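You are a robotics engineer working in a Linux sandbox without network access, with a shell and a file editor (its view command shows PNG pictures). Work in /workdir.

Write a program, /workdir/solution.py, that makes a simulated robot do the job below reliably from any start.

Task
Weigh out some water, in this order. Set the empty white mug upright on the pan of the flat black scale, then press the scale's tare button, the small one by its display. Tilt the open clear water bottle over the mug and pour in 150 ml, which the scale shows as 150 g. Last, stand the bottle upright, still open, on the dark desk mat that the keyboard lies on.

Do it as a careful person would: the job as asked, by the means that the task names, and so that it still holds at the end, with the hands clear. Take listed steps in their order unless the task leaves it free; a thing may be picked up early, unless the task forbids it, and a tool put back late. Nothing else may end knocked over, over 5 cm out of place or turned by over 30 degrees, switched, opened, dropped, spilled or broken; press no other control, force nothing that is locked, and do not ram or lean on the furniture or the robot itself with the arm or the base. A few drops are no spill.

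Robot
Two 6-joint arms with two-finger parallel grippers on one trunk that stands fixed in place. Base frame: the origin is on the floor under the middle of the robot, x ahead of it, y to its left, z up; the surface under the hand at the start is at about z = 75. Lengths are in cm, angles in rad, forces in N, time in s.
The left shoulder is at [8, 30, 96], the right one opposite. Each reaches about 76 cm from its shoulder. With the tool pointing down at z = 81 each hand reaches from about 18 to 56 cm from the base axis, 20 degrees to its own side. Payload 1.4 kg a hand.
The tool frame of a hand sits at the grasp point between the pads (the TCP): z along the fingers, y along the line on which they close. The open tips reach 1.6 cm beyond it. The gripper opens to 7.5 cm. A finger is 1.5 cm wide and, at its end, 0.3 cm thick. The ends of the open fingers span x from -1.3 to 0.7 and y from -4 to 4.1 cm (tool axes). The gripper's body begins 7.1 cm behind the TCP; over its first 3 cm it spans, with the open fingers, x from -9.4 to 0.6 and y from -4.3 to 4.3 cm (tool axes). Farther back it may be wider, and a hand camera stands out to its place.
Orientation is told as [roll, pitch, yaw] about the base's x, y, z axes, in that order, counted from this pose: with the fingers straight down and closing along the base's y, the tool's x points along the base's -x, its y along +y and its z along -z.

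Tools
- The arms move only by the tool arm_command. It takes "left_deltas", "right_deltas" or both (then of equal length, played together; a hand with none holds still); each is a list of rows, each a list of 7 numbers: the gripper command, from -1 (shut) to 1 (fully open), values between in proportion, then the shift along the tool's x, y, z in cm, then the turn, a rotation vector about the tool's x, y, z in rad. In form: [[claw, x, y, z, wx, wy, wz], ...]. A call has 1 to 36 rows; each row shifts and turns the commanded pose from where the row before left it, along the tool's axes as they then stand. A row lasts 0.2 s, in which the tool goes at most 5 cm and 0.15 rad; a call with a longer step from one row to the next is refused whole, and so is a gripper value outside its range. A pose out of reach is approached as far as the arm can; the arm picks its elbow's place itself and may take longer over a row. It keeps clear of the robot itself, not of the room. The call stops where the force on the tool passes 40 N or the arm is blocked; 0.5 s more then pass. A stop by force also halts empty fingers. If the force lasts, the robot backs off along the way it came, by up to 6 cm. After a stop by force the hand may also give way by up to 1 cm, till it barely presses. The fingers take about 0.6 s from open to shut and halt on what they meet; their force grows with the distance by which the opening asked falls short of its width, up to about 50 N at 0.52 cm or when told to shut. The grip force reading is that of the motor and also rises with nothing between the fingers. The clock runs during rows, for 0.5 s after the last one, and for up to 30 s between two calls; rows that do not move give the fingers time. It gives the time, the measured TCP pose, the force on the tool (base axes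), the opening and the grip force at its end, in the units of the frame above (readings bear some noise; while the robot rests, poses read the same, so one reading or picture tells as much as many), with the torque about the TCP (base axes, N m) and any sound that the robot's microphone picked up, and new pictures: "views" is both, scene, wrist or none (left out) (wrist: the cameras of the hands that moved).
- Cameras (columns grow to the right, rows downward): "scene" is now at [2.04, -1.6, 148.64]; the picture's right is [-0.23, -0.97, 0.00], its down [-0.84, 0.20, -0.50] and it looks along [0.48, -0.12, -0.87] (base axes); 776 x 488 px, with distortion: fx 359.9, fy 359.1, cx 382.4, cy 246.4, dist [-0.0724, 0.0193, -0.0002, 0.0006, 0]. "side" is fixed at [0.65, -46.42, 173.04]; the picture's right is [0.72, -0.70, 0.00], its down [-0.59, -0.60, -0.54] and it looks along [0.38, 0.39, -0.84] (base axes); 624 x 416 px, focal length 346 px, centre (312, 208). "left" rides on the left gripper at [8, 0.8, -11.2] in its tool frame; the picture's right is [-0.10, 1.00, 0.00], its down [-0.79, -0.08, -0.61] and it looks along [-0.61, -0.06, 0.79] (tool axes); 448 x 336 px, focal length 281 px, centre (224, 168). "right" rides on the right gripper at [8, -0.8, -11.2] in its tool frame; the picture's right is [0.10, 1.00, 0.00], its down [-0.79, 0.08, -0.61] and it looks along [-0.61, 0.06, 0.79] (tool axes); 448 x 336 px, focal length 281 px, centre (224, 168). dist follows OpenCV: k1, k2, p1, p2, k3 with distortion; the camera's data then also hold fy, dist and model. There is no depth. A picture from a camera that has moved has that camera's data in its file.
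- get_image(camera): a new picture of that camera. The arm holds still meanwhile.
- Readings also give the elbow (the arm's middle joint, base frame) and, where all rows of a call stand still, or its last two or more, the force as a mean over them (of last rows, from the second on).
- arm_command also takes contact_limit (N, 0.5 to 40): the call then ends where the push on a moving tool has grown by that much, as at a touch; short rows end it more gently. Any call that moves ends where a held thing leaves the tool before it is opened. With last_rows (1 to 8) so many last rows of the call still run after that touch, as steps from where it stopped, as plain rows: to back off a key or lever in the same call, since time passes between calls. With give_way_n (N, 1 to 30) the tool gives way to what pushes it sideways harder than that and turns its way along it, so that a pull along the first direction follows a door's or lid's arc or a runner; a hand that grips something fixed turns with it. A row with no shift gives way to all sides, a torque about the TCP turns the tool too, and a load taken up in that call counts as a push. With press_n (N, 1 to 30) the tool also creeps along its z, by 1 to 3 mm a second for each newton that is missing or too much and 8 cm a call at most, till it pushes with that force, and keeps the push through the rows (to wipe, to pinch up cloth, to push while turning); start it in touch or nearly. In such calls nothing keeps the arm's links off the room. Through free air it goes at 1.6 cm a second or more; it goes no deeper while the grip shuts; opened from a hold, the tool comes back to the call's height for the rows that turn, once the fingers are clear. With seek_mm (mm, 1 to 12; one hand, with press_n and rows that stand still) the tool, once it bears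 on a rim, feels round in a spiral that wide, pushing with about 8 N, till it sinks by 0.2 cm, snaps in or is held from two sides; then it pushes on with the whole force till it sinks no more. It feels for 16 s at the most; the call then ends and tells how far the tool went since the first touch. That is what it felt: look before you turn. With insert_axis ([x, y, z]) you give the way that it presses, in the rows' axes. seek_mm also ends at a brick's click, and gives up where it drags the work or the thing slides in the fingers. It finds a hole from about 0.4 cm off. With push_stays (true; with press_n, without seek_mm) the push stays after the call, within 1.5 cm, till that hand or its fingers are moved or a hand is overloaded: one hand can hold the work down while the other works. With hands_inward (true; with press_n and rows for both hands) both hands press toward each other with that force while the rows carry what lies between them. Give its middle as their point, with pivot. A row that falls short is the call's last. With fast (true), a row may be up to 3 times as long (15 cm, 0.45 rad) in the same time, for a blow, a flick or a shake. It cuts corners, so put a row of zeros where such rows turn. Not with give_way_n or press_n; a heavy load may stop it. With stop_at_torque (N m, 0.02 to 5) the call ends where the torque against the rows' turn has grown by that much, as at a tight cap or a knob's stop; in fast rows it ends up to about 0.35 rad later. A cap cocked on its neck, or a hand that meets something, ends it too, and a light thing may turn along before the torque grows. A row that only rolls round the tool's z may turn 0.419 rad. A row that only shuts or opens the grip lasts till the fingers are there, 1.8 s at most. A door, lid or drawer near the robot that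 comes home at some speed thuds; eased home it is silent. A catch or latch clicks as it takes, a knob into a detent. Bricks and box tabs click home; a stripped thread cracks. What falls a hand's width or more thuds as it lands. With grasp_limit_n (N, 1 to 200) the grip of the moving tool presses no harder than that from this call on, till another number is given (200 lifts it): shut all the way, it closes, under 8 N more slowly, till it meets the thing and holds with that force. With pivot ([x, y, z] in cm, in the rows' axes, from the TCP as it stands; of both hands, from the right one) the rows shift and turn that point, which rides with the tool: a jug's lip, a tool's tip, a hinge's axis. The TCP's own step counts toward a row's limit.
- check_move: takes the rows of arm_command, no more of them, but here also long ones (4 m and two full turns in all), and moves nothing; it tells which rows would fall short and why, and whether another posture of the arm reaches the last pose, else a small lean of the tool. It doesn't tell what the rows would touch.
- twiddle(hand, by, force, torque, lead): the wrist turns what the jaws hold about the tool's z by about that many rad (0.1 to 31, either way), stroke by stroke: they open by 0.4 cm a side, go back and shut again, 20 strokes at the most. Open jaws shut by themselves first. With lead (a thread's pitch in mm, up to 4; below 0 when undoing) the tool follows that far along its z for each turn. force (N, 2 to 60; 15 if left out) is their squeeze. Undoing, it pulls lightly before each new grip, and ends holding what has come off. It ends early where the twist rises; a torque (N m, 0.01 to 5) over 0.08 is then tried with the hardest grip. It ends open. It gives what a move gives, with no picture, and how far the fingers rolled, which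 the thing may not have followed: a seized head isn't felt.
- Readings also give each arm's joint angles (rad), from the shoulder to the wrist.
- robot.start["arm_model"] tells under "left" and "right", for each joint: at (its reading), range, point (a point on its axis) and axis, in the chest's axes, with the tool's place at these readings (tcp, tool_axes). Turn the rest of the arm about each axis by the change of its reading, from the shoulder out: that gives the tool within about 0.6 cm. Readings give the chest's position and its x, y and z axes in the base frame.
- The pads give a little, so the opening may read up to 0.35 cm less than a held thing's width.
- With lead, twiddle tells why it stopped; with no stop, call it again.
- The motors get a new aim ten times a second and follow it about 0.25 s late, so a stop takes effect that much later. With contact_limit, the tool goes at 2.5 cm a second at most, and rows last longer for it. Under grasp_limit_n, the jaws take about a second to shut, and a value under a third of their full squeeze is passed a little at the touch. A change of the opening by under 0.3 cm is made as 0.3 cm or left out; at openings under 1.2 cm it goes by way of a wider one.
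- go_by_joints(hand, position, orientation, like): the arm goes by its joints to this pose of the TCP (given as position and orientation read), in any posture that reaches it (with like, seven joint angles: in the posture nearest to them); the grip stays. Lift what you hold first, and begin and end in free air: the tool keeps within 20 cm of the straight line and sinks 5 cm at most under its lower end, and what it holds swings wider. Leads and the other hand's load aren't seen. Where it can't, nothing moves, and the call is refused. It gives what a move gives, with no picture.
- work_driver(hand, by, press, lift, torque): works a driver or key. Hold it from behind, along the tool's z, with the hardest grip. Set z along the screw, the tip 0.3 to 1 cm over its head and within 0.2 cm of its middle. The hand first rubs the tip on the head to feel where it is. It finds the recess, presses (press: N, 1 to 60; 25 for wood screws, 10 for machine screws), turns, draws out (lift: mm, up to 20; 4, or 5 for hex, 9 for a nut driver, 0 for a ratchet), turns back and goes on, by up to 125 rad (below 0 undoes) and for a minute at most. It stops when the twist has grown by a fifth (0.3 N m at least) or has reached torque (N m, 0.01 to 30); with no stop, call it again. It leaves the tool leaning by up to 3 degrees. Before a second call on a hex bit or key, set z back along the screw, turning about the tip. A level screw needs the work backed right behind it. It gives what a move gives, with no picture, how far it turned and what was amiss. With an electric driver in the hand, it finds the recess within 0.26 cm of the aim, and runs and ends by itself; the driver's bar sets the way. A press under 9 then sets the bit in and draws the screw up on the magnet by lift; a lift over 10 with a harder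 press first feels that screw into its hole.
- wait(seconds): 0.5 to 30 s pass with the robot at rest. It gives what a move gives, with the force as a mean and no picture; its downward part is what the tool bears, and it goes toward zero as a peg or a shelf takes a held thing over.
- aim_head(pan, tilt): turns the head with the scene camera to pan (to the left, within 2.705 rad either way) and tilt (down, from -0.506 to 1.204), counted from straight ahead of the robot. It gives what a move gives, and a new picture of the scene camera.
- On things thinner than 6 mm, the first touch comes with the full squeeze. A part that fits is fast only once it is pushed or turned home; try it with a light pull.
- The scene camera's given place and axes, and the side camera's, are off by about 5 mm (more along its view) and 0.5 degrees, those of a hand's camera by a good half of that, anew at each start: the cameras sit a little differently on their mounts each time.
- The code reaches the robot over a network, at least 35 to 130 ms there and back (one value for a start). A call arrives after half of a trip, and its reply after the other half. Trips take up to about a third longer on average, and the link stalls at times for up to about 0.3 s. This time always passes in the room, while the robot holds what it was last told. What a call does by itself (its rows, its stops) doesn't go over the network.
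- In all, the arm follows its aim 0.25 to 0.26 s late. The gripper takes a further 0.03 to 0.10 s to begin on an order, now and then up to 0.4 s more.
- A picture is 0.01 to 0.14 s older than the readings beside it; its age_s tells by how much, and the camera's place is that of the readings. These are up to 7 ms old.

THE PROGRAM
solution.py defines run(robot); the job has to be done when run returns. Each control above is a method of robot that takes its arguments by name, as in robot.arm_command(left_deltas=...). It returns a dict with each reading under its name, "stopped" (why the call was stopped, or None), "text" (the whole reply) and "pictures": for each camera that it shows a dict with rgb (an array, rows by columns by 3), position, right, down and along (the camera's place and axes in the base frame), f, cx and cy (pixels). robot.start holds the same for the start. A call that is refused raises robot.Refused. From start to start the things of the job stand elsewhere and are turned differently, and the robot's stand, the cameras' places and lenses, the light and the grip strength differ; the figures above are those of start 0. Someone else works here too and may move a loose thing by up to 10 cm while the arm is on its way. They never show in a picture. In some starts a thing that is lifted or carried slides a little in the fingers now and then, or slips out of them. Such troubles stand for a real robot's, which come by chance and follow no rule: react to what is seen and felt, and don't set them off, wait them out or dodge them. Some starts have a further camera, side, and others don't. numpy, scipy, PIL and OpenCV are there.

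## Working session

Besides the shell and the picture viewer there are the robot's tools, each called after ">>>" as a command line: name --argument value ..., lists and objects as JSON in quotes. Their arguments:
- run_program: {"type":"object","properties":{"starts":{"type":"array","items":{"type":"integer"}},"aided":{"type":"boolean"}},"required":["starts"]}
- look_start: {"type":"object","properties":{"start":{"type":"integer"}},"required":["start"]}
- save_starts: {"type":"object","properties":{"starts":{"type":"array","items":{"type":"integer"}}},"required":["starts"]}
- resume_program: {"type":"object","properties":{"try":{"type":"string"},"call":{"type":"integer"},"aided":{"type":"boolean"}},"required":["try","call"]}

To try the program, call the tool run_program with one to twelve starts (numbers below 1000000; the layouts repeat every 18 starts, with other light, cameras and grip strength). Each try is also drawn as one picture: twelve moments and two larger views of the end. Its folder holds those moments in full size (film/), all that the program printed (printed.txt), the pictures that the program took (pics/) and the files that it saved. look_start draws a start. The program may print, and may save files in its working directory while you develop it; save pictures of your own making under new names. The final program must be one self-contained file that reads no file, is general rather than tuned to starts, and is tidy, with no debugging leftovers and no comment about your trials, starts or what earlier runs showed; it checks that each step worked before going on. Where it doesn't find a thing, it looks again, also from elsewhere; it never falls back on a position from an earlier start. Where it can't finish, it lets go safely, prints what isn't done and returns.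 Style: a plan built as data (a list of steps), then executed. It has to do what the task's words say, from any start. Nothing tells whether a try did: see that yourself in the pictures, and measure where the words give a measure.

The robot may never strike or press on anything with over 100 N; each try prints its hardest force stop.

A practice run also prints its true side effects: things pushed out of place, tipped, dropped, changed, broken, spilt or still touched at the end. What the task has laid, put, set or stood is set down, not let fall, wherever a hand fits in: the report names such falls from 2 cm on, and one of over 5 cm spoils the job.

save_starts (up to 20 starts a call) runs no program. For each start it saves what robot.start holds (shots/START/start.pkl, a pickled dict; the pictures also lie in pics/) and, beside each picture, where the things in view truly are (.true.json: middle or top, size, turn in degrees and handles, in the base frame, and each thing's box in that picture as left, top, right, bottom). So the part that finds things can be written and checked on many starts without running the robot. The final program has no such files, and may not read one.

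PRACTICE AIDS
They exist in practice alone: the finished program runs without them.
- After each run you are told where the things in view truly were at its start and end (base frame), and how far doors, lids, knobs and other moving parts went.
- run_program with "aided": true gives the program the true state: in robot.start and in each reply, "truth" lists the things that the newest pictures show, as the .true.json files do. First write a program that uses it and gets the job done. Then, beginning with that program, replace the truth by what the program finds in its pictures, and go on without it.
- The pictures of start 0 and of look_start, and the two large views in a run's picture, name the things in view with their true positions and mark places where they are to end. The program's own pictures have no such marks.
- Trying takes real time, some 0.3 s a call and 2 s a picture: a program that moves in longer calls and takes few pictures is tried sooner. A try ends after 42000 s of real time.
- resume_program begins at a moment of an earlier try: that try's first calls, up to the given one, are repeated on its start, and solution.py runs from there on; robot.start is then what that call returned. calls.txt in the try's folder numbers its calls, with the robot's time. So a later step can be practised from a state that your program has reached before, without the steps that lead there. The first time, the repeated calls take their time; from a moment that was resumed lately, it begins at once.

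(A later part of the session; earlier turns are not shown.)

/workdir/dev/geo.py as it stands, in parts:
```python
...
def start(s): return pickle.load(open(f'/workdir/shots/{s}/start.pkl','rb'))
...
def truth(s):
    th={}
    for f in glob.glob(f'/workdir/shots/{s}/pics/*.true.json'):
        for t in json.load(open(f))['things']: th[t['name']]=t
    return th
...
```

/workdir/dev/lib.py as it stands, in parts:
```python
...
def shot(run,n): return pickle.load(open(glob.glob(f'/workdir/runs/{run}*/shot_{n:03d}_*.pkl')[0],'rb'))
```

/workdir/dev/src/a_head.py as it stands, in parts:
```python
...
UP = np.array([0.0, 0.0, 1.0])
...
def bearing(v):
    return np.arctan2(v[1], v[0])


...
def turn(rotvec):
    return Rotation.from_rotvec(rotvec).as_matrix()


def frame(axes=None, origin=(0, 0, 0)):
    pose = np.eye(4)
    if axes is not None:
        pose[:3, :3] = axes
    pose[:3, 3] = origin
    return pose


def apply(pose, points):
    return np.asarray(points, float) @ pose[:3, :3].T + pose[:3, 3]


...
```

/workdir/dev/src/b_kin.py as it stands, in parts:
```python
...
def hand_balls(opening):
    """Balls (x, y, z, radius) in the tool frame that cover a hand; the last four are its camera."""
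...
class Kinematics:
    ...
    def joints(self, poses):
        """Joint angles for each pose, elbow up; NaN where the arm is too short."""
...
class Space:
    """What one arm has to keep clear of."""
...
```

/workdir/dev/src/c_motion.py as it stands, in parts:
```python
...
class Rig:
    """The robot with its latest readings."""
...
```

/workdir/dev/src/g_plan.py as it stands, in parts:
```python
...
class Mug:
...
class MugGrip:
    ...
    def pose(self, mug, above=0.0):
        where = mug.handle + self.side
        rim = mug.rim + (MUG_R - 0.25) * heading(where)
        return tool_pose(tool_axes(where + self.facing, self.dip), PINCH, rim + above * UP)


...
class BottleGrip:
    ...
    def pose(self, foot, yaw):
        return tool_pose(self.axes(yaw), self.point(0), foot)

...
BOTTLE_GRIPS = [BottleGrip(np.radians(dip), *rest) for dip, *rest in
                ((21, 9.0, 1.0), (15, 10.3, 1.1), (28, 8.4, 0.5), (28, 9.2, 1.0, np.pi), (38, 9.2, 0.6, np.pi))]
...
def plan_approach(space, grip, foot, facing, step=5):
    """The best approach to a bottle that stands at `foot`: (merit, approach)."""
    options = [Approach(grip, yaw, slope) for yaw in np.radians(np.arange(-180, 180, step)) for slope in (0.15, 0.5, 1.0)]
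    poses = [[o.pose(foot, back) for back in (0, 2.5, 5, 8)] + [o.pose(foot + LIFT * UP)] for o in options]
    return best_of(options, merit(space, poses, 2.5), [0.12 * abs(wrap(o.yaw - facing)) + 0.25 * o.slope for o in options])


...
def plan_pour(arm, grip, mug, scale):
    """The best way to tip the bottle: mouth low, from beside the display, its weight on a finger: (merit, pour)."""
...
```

View /workdir/runs/015_start46/film.png

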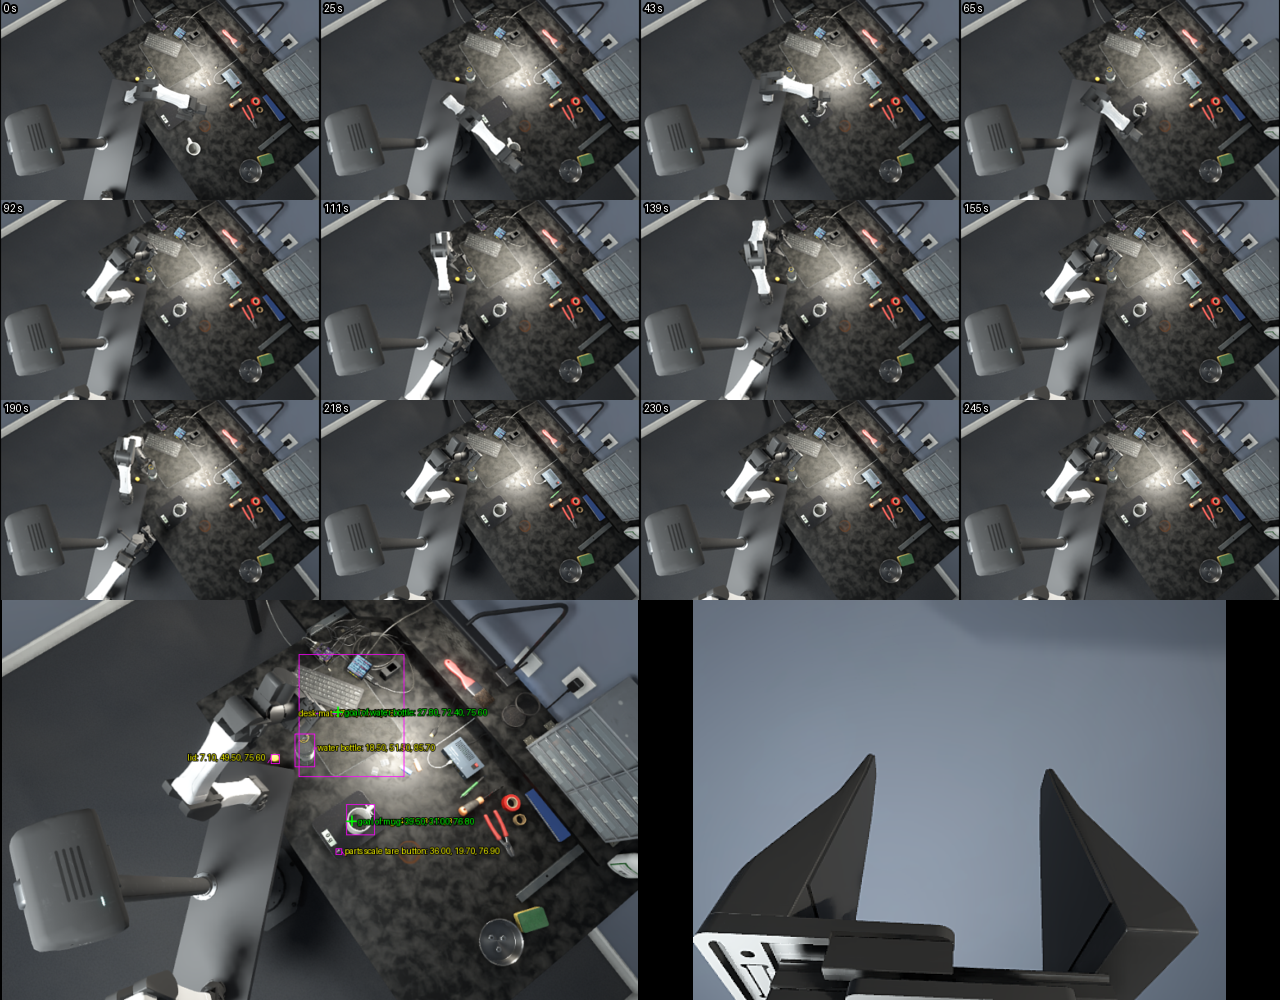

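```bash
cd /workdir/dev; cat mock2.py; cat t22.py; cat geo.py | head -40; python3 - <<'E'
from lib import *
for s in range(18):
    T=geo.truth(s); t=T['parts scale pan']; sc=frame(turn(UP*np.radians(t['yaw']+90)),t['top']); I=np.linalg.inv(sc)
    f=lambda n: apply(I,T[n]['centre'])[:2].round(1) if n in T else None
    print(s,t['top'][:2],t['yaw']+90,'mug',f('mug'),'bottle',f('water bottle'),'mat',f('desk mat'))
E
```

```text
# kinematic stand-in with perfect sight: catches coding and planning faults before a real try
import sys, os, importlib.util, numpy as np, geo, time, traceback
from mock import Mock
os.makedirs('/tmp/mock',exist_ok=True); os.chdir('/tmp/mock')
spec=importlib.util.spec_from_file_location('solution','/workdir/solution.py'); m=importlib.util.module_from_spec(spec); sys.modules['solution']=m; spec.loader.exec_module(m)
def layout(s):
    T=geo.truth(s); t=T['parts scale pan']; scale=m.frame(m.turn(m.UP*np.radians(t['yaw']+90)),t['top'])
    c=lambda n: m.at_height(T[n]['centre'],75)
    return scale,m.Mug(c('mug')-1.9*m.heading(np.radians(T['mug']['yaw'])),np.radians(T['mug']['yaw'])),c('water bottle')
G={}
class M(Mock):
    def arm_command(s,**k):
        t0=s.t; super().arm_command(**k); j=G.get('job')
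        if j and j.hold: s.w[j.hold.hand.name]=.6 if j.hold.kind.name=='mug' else 5.5
        s.flow(s.t-t0); return s.reply()
    def wait(s,seconds): s.flow(seconds); return super().wait(seconds)
    def flow(s,dt):
        j=G.get('job')
        if j and j.spout:
            t=np.degrees(np.arccos(np.clip(j.spout.bottle[2,2],-1,1)))
            for _ in range(20): G['m']+=1.8*max(t-76-G['m']/21,0)**2*dt/20
    def get_image(s,camera): s.t+=.15; G['pics']+=1; s.flow(.15); return super().get_image(camera)
def recognise(self,views):
    G['job']=self; self.scale,self.mug,self.bottle=layout(G['s'])
    P=m.apply(self.scale,[(x,y,-1.5) for x in(11,13,15,18,22) for y in(23,25,27,29)]); self.spots=P,np.full(len(P),7.); return []
m.Job.recognise=recognise; m.Job.follow_bottle=lambda s:None
m.locate=lambda view,o,pose,*a,**k:(pose,.8)
m.find_handle=lambda s:G['job'].mug.handle
class R:
    def __init__(s,*a): pass
    def read(s,v,e): return int(round(G['m']+(np.random.normal(0,1.5) if G['job'].spout and G['job'].spout.tilt>1.3+G['m']/1200 else 0)))
m.Reader=R
for n in map(int,sys.argv[1:]):
    G.update(s=n,m=0,job=None,pics=0); r=M(n); t=time.process_time(); print(n,end=' ')
    try: m.run(r)
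    except Exception: traceback.print_exc()
    print('   calls',r.n,'pics',G['pics'],'t',round(r.t),'cpu',round(time.process_time()-t),'g',round(G['m'],1),flush=True)
from lib import *
for s in map(int,sys.argv[1:]):
    st=geo.start(s); rig=Rig(type('F',(),{'start':st})); L,R=rig.hands['left'],rig.hands['right']; scale,mug,bot=layout(s)
    goal=Mug(scale[:3,3],bearing(scale[:3,0])-.7); t0=time.process_time()
    for g in BOTTLE_GRIPS:
        v,p=plan_pour(L.arm,g,goal,scale); v2,ap=plan_approach(Space(L.arm,hand_balls(7.5),goal.columns),g,bot,p.toward+p.twist)
        t1=time.process_time(); W=plan_watch(R,goal.columns,scale,goal,p,L) if v>0 else []
        e=(W[0]@R.camera)[:3,3]-apply(scale,DISPLAY) if W else np.ones(3)
        T=np.array([*display_corners(scale),goal.rim,p.mouth(goal.rim,SAFE_TILT)])
        print(f'{s} pour {v:.2f} tow {np.degrees(p.toward):.0f} tw {np.degrees(p.twist):.0f}',p.track[[4,6,7,8,9],1],f'pick {v2:.2f} watch {len(W)}',e,round(np.linalg.norm(e)),round(np.degrees(np.arcsin(unit(e)[2]))),W and in_sight(R,W[:1],T,7.5),round(time.process_time()-t1,1))
        if min(v,v2)>.7: break
import pickle, numpy as np, cv2
from scipy.spatial.transform import Rotation as Rot
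R0=np.diag([-1.,1,-1])
def pose(r,h):
    T=np.eye(4); T[:3,:3]=Rot.from_euler('xyz',r[h+'_orientation']).as_matrix()@R0; T[:3,3]=r[h+'_position']; return T
def proj(p,X):
    X=np.asarray(X,float); d=X-p['position']; x=d@p['right']/(d@p['along']); y=d@p['down']/(d@p['along'])
    if 'dist' in p:
        k1,k2,p1,p2,k3=p['dist']; r2=x*x+y*y; g=1+k1*r2+k2*r2*r2
        x,y=x*g+2*p1*x*y+p2*(r2+2*x*x), y*g+p1*(r2+2*y*y)+2*p2*x*y
    return np.stack([p['f']*x+p['cx'],p.get('fy',p['f'])*y+p['cy']],-1)
def start(s): return pickle.load(open(f'/workdir/shots/{s}/start.pkl','rb'))
import json, glob
def truth(s):
    th={}
    for f in glob.glob(f'/workdir/shots/{s}/pics/*.true.json'):
        for t in json.load(open(f))['things']: th[t['name']]=t
    return th
def bench(s):
    t=truth(s)['parts scale pan']; a=np.radians(t['yaw']+90); B=np.eye(4); B[:3,:3]=Rot.from_euler('z',a).as_matrix(); B[:2,3]=t['top'][:2]; return B
def ortho(p,B,z,x0,x1,y0,y1,k):
    xs=x1-(np.arange(int((x1-x0)*k))+.5)/k; ys=y1-(np.arange(int((y1-y0)*k))+.5)/k
    X,Y=np.meshgrid(xs,ys,indexing='ij'); P=np.stack([X,Y,np.full_like(X,z)],-1)@B[:3,:3].T+B[:3,3]
    u=proj(p,P).astype(np.float32); return cv2.remap(p['rgb'],u[...,0],u[...,1],cv2.INTER_CUBIC)
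0 [49.8, -11.0] 0.0 mug [ -0.3 -32.3] bottle [-14.9  24. ] mat [21.1 37.5]
1 [44.8, -1.0] 0.0 mug [  2.5 -22.6] bottle [-2.4 17.8] mat [21.1 37.5]
2 [44.8, -1.0] 0.0 mug [ -8.6 -26.8] bottle [-10.1  14.6] mat [21.1 37.5]
3 [54.8, -1.0] 0.0 mug [ -8.4 -30.2] bottle [-15.9  28.2] mat [21.1 37.5]
4 [49.8, -6.0] 0.0 mug [ -7.  -18.7] bottle [-0.4 21.1] mat [21.1 37.5]
5 [49.8, -1.0] 0.0 mug [  3.3 -19.6] bottle [-4.3 22.2] mat [21.1 37.5]
6 [54.8, -11.0] 0.0 mug [  4.3 -19.7] bottle [-14.4  22.4] mat [21.1 37.5]
7 [49.8, -11.0] 0.0 mug [ -1.9 -20.2] bottle [-12.7  21.6] mat [21.1 37.5]
8 [44.8, -1.0] 0.0 mug [ -3.6 -27.3] bottle [-13.9  14.4] mat [21.1 37.5]
9 [44.8, -1.0] 0.0 mug [  0.4 -18.9] bottle [-5.5 28.1] mat [21.1 37.5]
10 [39.5, 31.0] 45.0 mug [ -6.3 -25.2] bottle [-1.8 30.1] mat [21.  37.5]
11 [49.8, -11.0] 0.0 mug [ -4.9 -29.7] bottle [-13.6  23.8] mat [21.1 37.5]
12 [54.8, -6.0] 0.0 mug [  3.1 -25.2] bottle [-1.4 16.3] mat [21.1 37.5]
13 [44.8, -6.0] 0.0 mug [  0.6 -22.2] bottle [-11.9  22. ] mat [21.1 37.5]
14 [54.8, -1.0] 0.0 mug [ -6.7 -24.6] bottle [-8.2 24. ] mat [21.1 37.5]
15 [54.8, -11.0] 0.0 mug [ -7.1 -26.2] bottle [-11.9  24.7] mat [21.1 37.5]
16 [54.8, -1.0] 0.0 mug [ -4.2 -31.8] bottle [-9.9 22.1] mat [21.1 37.5]
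17 [49.8, -6.0] 0.0 mug [ -1.4 -29.9] bottle [-1.4 13.1] mat [21.1 37.5]
```

```bash
cd /workdir/dev; cat mock.py; cat > t28.py <<'E'
from lib import *
d=shot('015_start46',87); st=geo.start(10); rig=Rig(type('F',(),{'start':st})); rig.reading.update({k:v for k,v in d.items() if k!='pictures'})
L,R=rig.hands['left'],rig.hands['right']
scale=frame(turn(UP*np.radians(45)),(38.7,31.3,76.8)); mug=Mug(np.array([39.87,30.24,76.8]),1.05); bot=np.array([17.55,50.3,75])
print('q',L.q,L.arm.low,L.arm.high,'yaw',np.degrees(bearing(L.pose[:3,2])))
for g in BOTTLE_GRIPS:
    v,p=plan_pour(L.arm,g,mug,scale); v2,ap=plan_approach(Space(L.arm,hand_balls(7.5),mug.columns),g,bot,p.toward+p.twist)
    print(f'pour {v:.2f} tow {np.degrees(p.toward):.0f} tw {np.degrees(p.twist):.0f} pick {v2:.2f} yaw {np.degrees(ap.yaw):.0f}',L.arm.joints(p.pose(mug.rim,0)),L.arm.joints(ap.pose(bot)), p.pose(mug.rim,0)[:3,3])
E
python3 t28.py
```

```text
# kinematic stand-in for the robot: catches coding and planning faults before a real try
import sys, os, importlib.util, numpy as np, geo
from scipy.spatial.transform import Rotation as Rot
class Mock:
    class Refused(Exception): pass
    def __init__(s,n):
        s.start=geo.start(n); s.start['truth']=list(geo.truth(n).values()); s.T={h:geo.pose(s.start,h) for h in('left','right')}; s.w={'left':7.5,'right':7.5}; s.t=0; s.n=0
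    def reply(s):
        r={'stopped':None,'text':'','time_s':s.t}; s.n+=1
        for h,T in s.T.items():
            r[h+'_position']=list(T[:3,3]); r[h+'_orientation']=list(Rot.from_matrix(T[:3,:3]@geo.R0).as_euler('xyz')); r[h+'_gripper_width']=s.w[h]
        return r
    def arm_command(s,**k):
        for h in s.T:
            for row in k.get(h+'_deltas',[]):
                assert np.linalg.norm(row[1:4])<=5 and np.linalg.norm(row[4:])<=.15*(3 if k.get('fast') else 1),row
                D=np.eye(4); D[:3,:3]=Rot.from_rotvec(row[4:]).as_matrix(); D[:3,3]=row[1:4]; s.T[h]=s.T[h]@D; s.w[h]=(row[0]+1)*3.75; s.t+=.2
        s.t+=.6; return s.reply()
    def wait(s,seconds): s.t+=seconds; return s.reply()
    def get_image(s,camera): return {'stopped':None,'text':'','pictures':{camera:s.start['pictures'][camera]}}
if __name__=='__main__':
    os.makedirs('/tmp/mock',exist_ok=True); os.chdir('/tmp/mock')
    spec=importlib.util.spec_from_file_location('solution','/workdir/solution.py'); m=importlib.util.module_from_spec(spec); sys.modules['solution']=m; spec.loader.exec_module(m)
    for n in map(int,sys.argv[1:]):
        r=Mock(n); m.run(r); print(n,'calls',r.n,'t',round(r.t))
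q [ 1.57  0.64  1.88  1.37 -0.7  -0.7 ] [-2.3  -1.54  0.03 -1.54 -1.54 -2.06] [2.3  2.06 3.05 1.54 1.54 2.06] yaw -38.94903012964615
pour 1.00 tow -75 tw 45 pick -4.61 yaw -180 [[ 0.79  0.15  2.48 -0.08 -1.12  0.93]] [[ 0.69  0.78  1.81  1.66  0.64 -2.85]] [37.31 42.33 87.44]
pour 1.00 tow -68 tw 45 pick -4.93 yaw -180 [[ 0.83  0.05  2.71 -0.52 -1.14  0.62]] [[ 0.67  0.84  1.75  1.79  0.65 -2.94]] [35.88 41.84 88.82]
pour 1.00 tow -60 tw 35 pick -4.25 yaw -180 [[ 0.79 -0.03  2.61  0.01 -0.98  0.92]] [[ 0.71  0.69  1.87  1.54  0.61 -2.76]] [33.77 41.31 86.97]
pour 1.00 tow 142 tw -75 pick 0.53 yaw -20 [[-0.53  0.98  1.33  1.08  1.06  1.28]] [[ 1.7   0.72  2.19  0.94 -0.9  -0.74]] [50.52 23.14 87.53]
pour 1.00 tow 150 tw -75 pick 0.64 yaw -35 [[-0.47  1.01  1.14  1.25  0.88  1.24]] [[ 1.61  0.67  2.06  1.06 -0.68 -0.69]] [51.25 24.2  87.63]
```

```bash
cd /workdir/dev; cat src/f_find.py; cat ed.py build.sh; grep -n "TROUBLE" -B8 ../runs/015_start40/log.txt | cut -c1-170 | head -30; grep FOUND ../runs/015_start40/log.txt
```

```text
# ---------------------------------------------------------------- finding things on the desk

CELL = 0.35
DESK = np.stack(np.meshgrid(np.arange(-8, 95, CELL), np.arange(-75, 75, CELL), [0], indexing="ij"), -1)[:, :, 0]


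def ramp(value, low, high):
    return np.clip((value - low) / (high - low), 0, 1)


def mug_score(view, feet):
    """How much speaks for a mug at each of these places."""
    score = np.zeros(len(feet))
    white, pixels = view.tones["white"], view.project(feet + MUG_H * UP)
    bright = sample(cv2.dilate(white, np.ones((35, 35))), pixels) > max(110, 1.4 * np.median(white))
    bright &= (view.depth(feet) > 10) & view.inside(pixels)
    value, seen = likeness(view, mug_shadow(view.eye - feet[bright]), np.eye(4), feet[bright], 1.8)
    score[bright] = ramp(value, 0.3, 1) * seen
    return score


def bottle_score(view, feet):
    """The same for the bottle: a yellow ring, with a hole if seen from above, or else with a label below it."""
    score, yellow = np.zeros(len(feet)), view.tones["yellow"]
    yellow = cv2.dilate(yellow - cv2.GaussianBlur(yellow, (0, 0), 12), np.ones((7, 7)))
    likely = view.shows(feet + RING_H * UP) & (sample(yellow, view.project(feet + RING_H * UP)) > 0.07)
    feet = feet[likely]
    rings = (feet + RING_H * UP)[:, None]
    on, facing = rings + circle(0, RING_R, 12), rings + circle(0, 2.9, 12) @ view.pose[:3, :3].T
    ring, beside = np.percentile(view.at("yellow", on), 30, 1), np.percentile(view.at("yellow", facing), 70, 1)
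    hole = ramp((ring - view.at("yellow", rings[:, 0])) / np.maximum(ring - beside, 0.05), 0.15, 0.6)
    hole *= ramp(view.at("grey", on).mean(1) / (view.at("grey", rings[:, 0]) + 1), 0.85, 1.05)
    band = feet[:, None] + arc(LABEL_R, LABEL[0] + 0.4, near_side(view.eye - feet, LABEL_R)[0], 1.0, 9)
    green = view.at("green", band).mean(1) - view.at("green", band - 2.5 * UP).mean(1)
    label = ramp(likeness(view, label_outline(view.eye - feet), np.eye(4), feet, 1.8)[0], 0.1, 0.5) + ramp(green, 0.01, 0.1)
    steep = ramp(unit(view.eye - feet)[:, 2], np.sin(np.radians(55)), np.sin(np.radians(72)))
    score[likely] = ramp(ring - beside, 0.03, 0.14) * (0.15 + 0.85 * np.maximum(steep * hole, label / 2))
    return score


def find_standing(views, score, z=DESK_Z, near=None):
    """Where the pictures agree best that a round thing stands: (foot, evidence)."""
    feet = DESK + z * UP
    wanted = np.linalg.norm((feet - near)[..., :2], axis=-1) < 16 if near is not None else feet[..., 0] < 80
    total = np.zeros(wanted.shape)
    for view in views:
        values = np.zeros(wanted.shape)
        values[wanted] = score(view, feet[wanted])
        total += 0.85 * ndimage.grey_dilation(values, size=view.play) + 0.15 * values
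    best = np.unravel_index(np.argmax(ndimage.gaussian_filter(total, 1.0)), total.shape)
    return feet[best], float(total[best])


def find_handle(sightings):
    """The bearing of the mug's handle, from pairs of a view and the mug's pose in it."""
    bearings = np.radians(np.arange(0, 360, 6))
    bow = np.array([(5.0, 7.9), (6.0, 7.6), (6.8, 6.8), (7.2, 5.6), (6.9, 4.4), (6.1, 3.3), (5.0, 2.6)])
    total = np.zeros(len(bearings))
    for view, pose in sightings:
        foot = pose[:3, 3]
        points = foot + np.stack([arc(r, z, bearings, 0, 1)[:, 0] for r, z in bow], 1)
        body = view.project(np.vstack([circle(foot + z * UP, MUG_R + 0.5, 24) for z in (0, MUG_H)]))
        covered = cv2.fillConvexPoly(np.zeros(view.rgb.shape[:2], np.float32), cv2.convexHull(body.round().astype(np.int32)), 1)
        if not covered.any():
            continue
        clear = view.shows(points) & (sample(covered, view.project(points)) < 0.5)
        grey = view.at("grey", points)
        beside = np.minimum(np.roll(grey, 3, 0), np.roll(grey, -3, 0))
        white, ground = np.median(view.tones["grey"][covered > 0]), np.median(grey)
        like = ramp(grey - np.maximum(beside, ground), 0, 0.5 * max(white - ground, 30))
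        total = total + ((like - 0.3) * clear).mean(1)
    return bearings[np.argmax(ndimage.gaussian_filter1d(total, 1.0, mode="wrap"))]


def from_above(view, z):
    """The log of the brightness all over the level z, and where that is in sight."""
    points = DESK + z * UP
    return np.log(view.at("white", points) + 10), view.shows(points).astype(np.float32)


def patch(image, x, y, length, width):
    """At each cell, the mean over a patch that lies (x, y) cm off it."""
    mean = cv2.blur(image, (max(1, round(width / CELL)), max(1, round(length / CELL))))
    return np.roll(mean, (-round(x / CELL), -round(y / CELL)), (0, 1))


def find_flat(views, score, z, yaws, near=None):
    """Where the pictures agree best that a flat thing lies: (pose, evidence)."""
    layers = [from_above(view, z) for view in views]
    middle, size = (np.array([42.0, 0, 0]), 460) if near is None else (near, 230)
    best = None, -np.inf
    for yaw in yaws:
        axes = turn(yaw * UP)[:2, :2]
        origin = middle[:2] - axes @ (size / 2 * CELL * np.ones(2))
        warp = np.column_stack([axes[::-1, ::-1], ((origin - DESK[0, 0, :2]) / CELL)[::-1]])
        total = 0
        for view, layer in zip(views, layers):
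            values = score(*(cv2.warpAffine(image, warp, (size, size), flags=cv2.INTER_LINEAR | cv2.WARP_INVERSE_MAP) for image in layer))
            total = total + 0.8 * cv2.dilate(values, np.ones((view.play, view.play))) + 0.2 * values
        cell = np.unravel_index(np.argmax(total), total.shape)
        if total[cell] > best[1]:
            best = frame(turn(yaw * UP), at_height(origin + axes @ cell * CELL, z)), float(total[cell])
    return best


def display_score(light, seen):
    """A bright field with a mark in it, dark all round, with the T on its right and the plain pan beyond."""
    length, width = DISPLAY_SIZE
    ends = [patch(light, 0, side * (width / 2 - 0.7), length - 0.5, 0.7) for side in (-1, 1)]
    around = [patch(light, x * (length / 2 + 0.7), y * width / 4, 0.7, width / 2) for x in (-1, 1) for y in (-1, 1)]
    around += [patch(light, 0, side * (width / 2 + 0.7), length, 0.7) for side in (-1, 1)]
    field = ramp(np.minimum(*ends) - np.maximum.reduce(around), 0.1, 0.7)
    x, y, _ = BUTTON - DISPLAY
    mark = ramp(patch(light, x, y, 1.0, 1.0) - patch(light, x, -y, 1.0, 1.0), 0, 0.3)
    detail = light - cv2.GaussianBlur(light, (0, 0), 3)
    logo = ramp(patch(cv2.dilate(detail, np.ones((3, 1))), LOGO[0] - DISPLAY[0], 0, 0, 5), 0.03, 0.3)
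    plain = ramp(patch(abs(detail), 8, 0, 9, 12), 0.05, 0.015)
    return field * (0.3 + 0.25 * mark + 0.2 * logo + 0.25 * plain) * (patch(seen, 0, 0, length + 2, width + 2) > 0.9)


def mat_score(light, seen):
    """The light seam round the mat."""
    total, weight = 0, 0
    for axis in (0, 1):
        seam = light - np.maximum(np.roll(light, 3, axis), np.roll(light, -3, axis))
        seam = cv2.dilate(np.clip(seam / 0.15, -0.3, 1), np.ones((2, 2))) * cv2.erode(seen, np.ones((7, 7)))
        for side in (-1, 1):
            offset, size = [0, 0], [m - 4 for m in MAT_SIZE]
            offset[axis], size[axis] = side * (MAT_SIZE[axis] / 2 - 0.2), 0
            total = total + np.sqrt(ramp(patch(seam - 0.15 * seen, *offset, *size), 0, 0.7))
    return total / 4


def find_scale(views, near=None):
    """The pose of the middle of the pan, x pointing away from the display: (pose, evidence)."""
    z = DESK_Z + SCALE_H
    if near is None:
        display, evidence = find_flat(views, display_score, z, np.radians(np.arange(-180, 180, 7.5)))
    else:
        yaws = bearing(near[:3, 0]) + np.radians(np.arange(-30, 31, 7.5))
        display, evidence = find_flat(views, display_score, z, yaws, apply(near, DISPLAY))
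    fits = [locate(view, scale_outline, display @ frame(origin=-DISPLAY), 1.5, (2, 2, 0.05, 0.002, 0.002, 0.2), (0,)) for view in views]
    return level(max(fits, key=lambda fit: fit[1])[0], z), evidence


def find_mat(views):
    z = DESK_Z + MAT_H
    rough, _ = find_flat(views, mat_score, z, np.radians(np.arange(-90, 90, 2)))
    return find_flat(views, mat_score, z, bearing(rough[:3, 0]) + np.radians(np.arange(-2, 2.1, 0.5)), rough[:3, 3])


def find_spots(views, mat):
    """Places on the mat that show plain, and how far each is from the mat's edge or anything on it."""
    ticks = [np.arange(-size / 2, size / 2, CELL) for size in MAT_SIZE]
    points = apply(mat, np.stack(np.meshgrid(*ticks, [0], indexing="ij"), -1)[:, :, 0])
    plain, busy = np.zeros((2, *points.shape[:2]))
    for view in views:
        light = np.log(view.at("grey", points) + 10)
        detail = cv2.blur(abs(light - cv2.GaussianBlur(light, (0, 0), 2)), (7, 7))
        seen = ndimage.binary_erosion(view.shows(points), iterations=5, border_value=1)
        calm, lively = np.percentile(detail[seen], (20, 85)) if seen.any() else (0, 0)
        rough = detail > max(1.9 * calm, 0.62 * calm + 0.38 * lively)
        plain, busy = plain + (seen & ~rough), busy + (seen & rough)
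    room = ndimage.distance_transform_edt(np.pad(ndimage.median_filter(plain > busy, 7), 1))[1:-1, 1:-1] * CELL
    points, room = points[::6, ::6], room[::6, ::6]
    return points[room > BOTTLE_R + 1], room[room > BOTTLE_R + 1]
def sub(f,a,b):
    f='/workdir/dev/src/'+f; s=open(f).read(); assert s.count(a)==1,(f,a,s.count(a)); open(f,'w').write(s.replace(a,b))
def cut(f,a,b,new):
    "replace from a up to (not including) b"
    f='/workdir/dev/src/'+f; s=open(f).read(); assert s.count(a)==1,(f,a,s.count(a)); i=s.index(a); j=s.index(b,i+1); open(f,'w').write(s[:i]+new+s[j:])
#!/bin/bash
# build.sh [extra dev file]: concatenate the parts into solution.py
cd /workdir/dev; cat src/*.py $@ > ../solution.py; python3 -m py_compile ../solution.py && wc -l ../solution.py
5-    find_flat display_score 2 [39.52 -5.27 76.8 ] 1.97
6-    find_flat mat_score 2 [71.25 31.99 75.3 ] 1.43
7-    find_flat mat_score 2 [71.25 31.99 75.3 ] 1.46
8-    find_standing bottle_score 2 [49.75 15.65 75.  ] 1.83
9-    find_standing mug_score 2 [ 44.85 -24.95  75.  ] 0.86
10-FOUND missing [] scale (array([49.72, -5.45, 76.8 ]), 0) mug Mug(foot=array([ 44.85, -24.95,  75.  ]), handle=np.float64(2.722713633111154)) bottle [49.75 15.65 75.  ]
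11-#7 t18.4 pick_mug/travel r n19 [ 47.86 -23.    90.5 ] F [-6.7 -1.8 -0.5] w 4.22 0.1 
12-#8    locate mug_outline q 0.18 at [ 42.18 -23.39  75.44] d [-2.67  1.56  0.44] rot [-1.5  0.5 -0. ]
13:TROUBLE <run_path>.Trouble: the hand's camera does not see the mug where it should be
FOUND missing [] scale (array([49.72, -5.45, 76.8 ]), 0) mug Mug(foot=array([ 44.85, -24.95,  75.  ]), handle=np.float64(2.722713633111154)) bottle [49.75 15.65 75.  ]
FOUND missing [] scale (array([49.72, -5.46, 76.8 ]), 0) mug Mug(foot=array([ 52.9, -21.1,  75. ]), handle=np.float64(2.6179938779914944)) bottle [49.4  15.65 75.  ]
```

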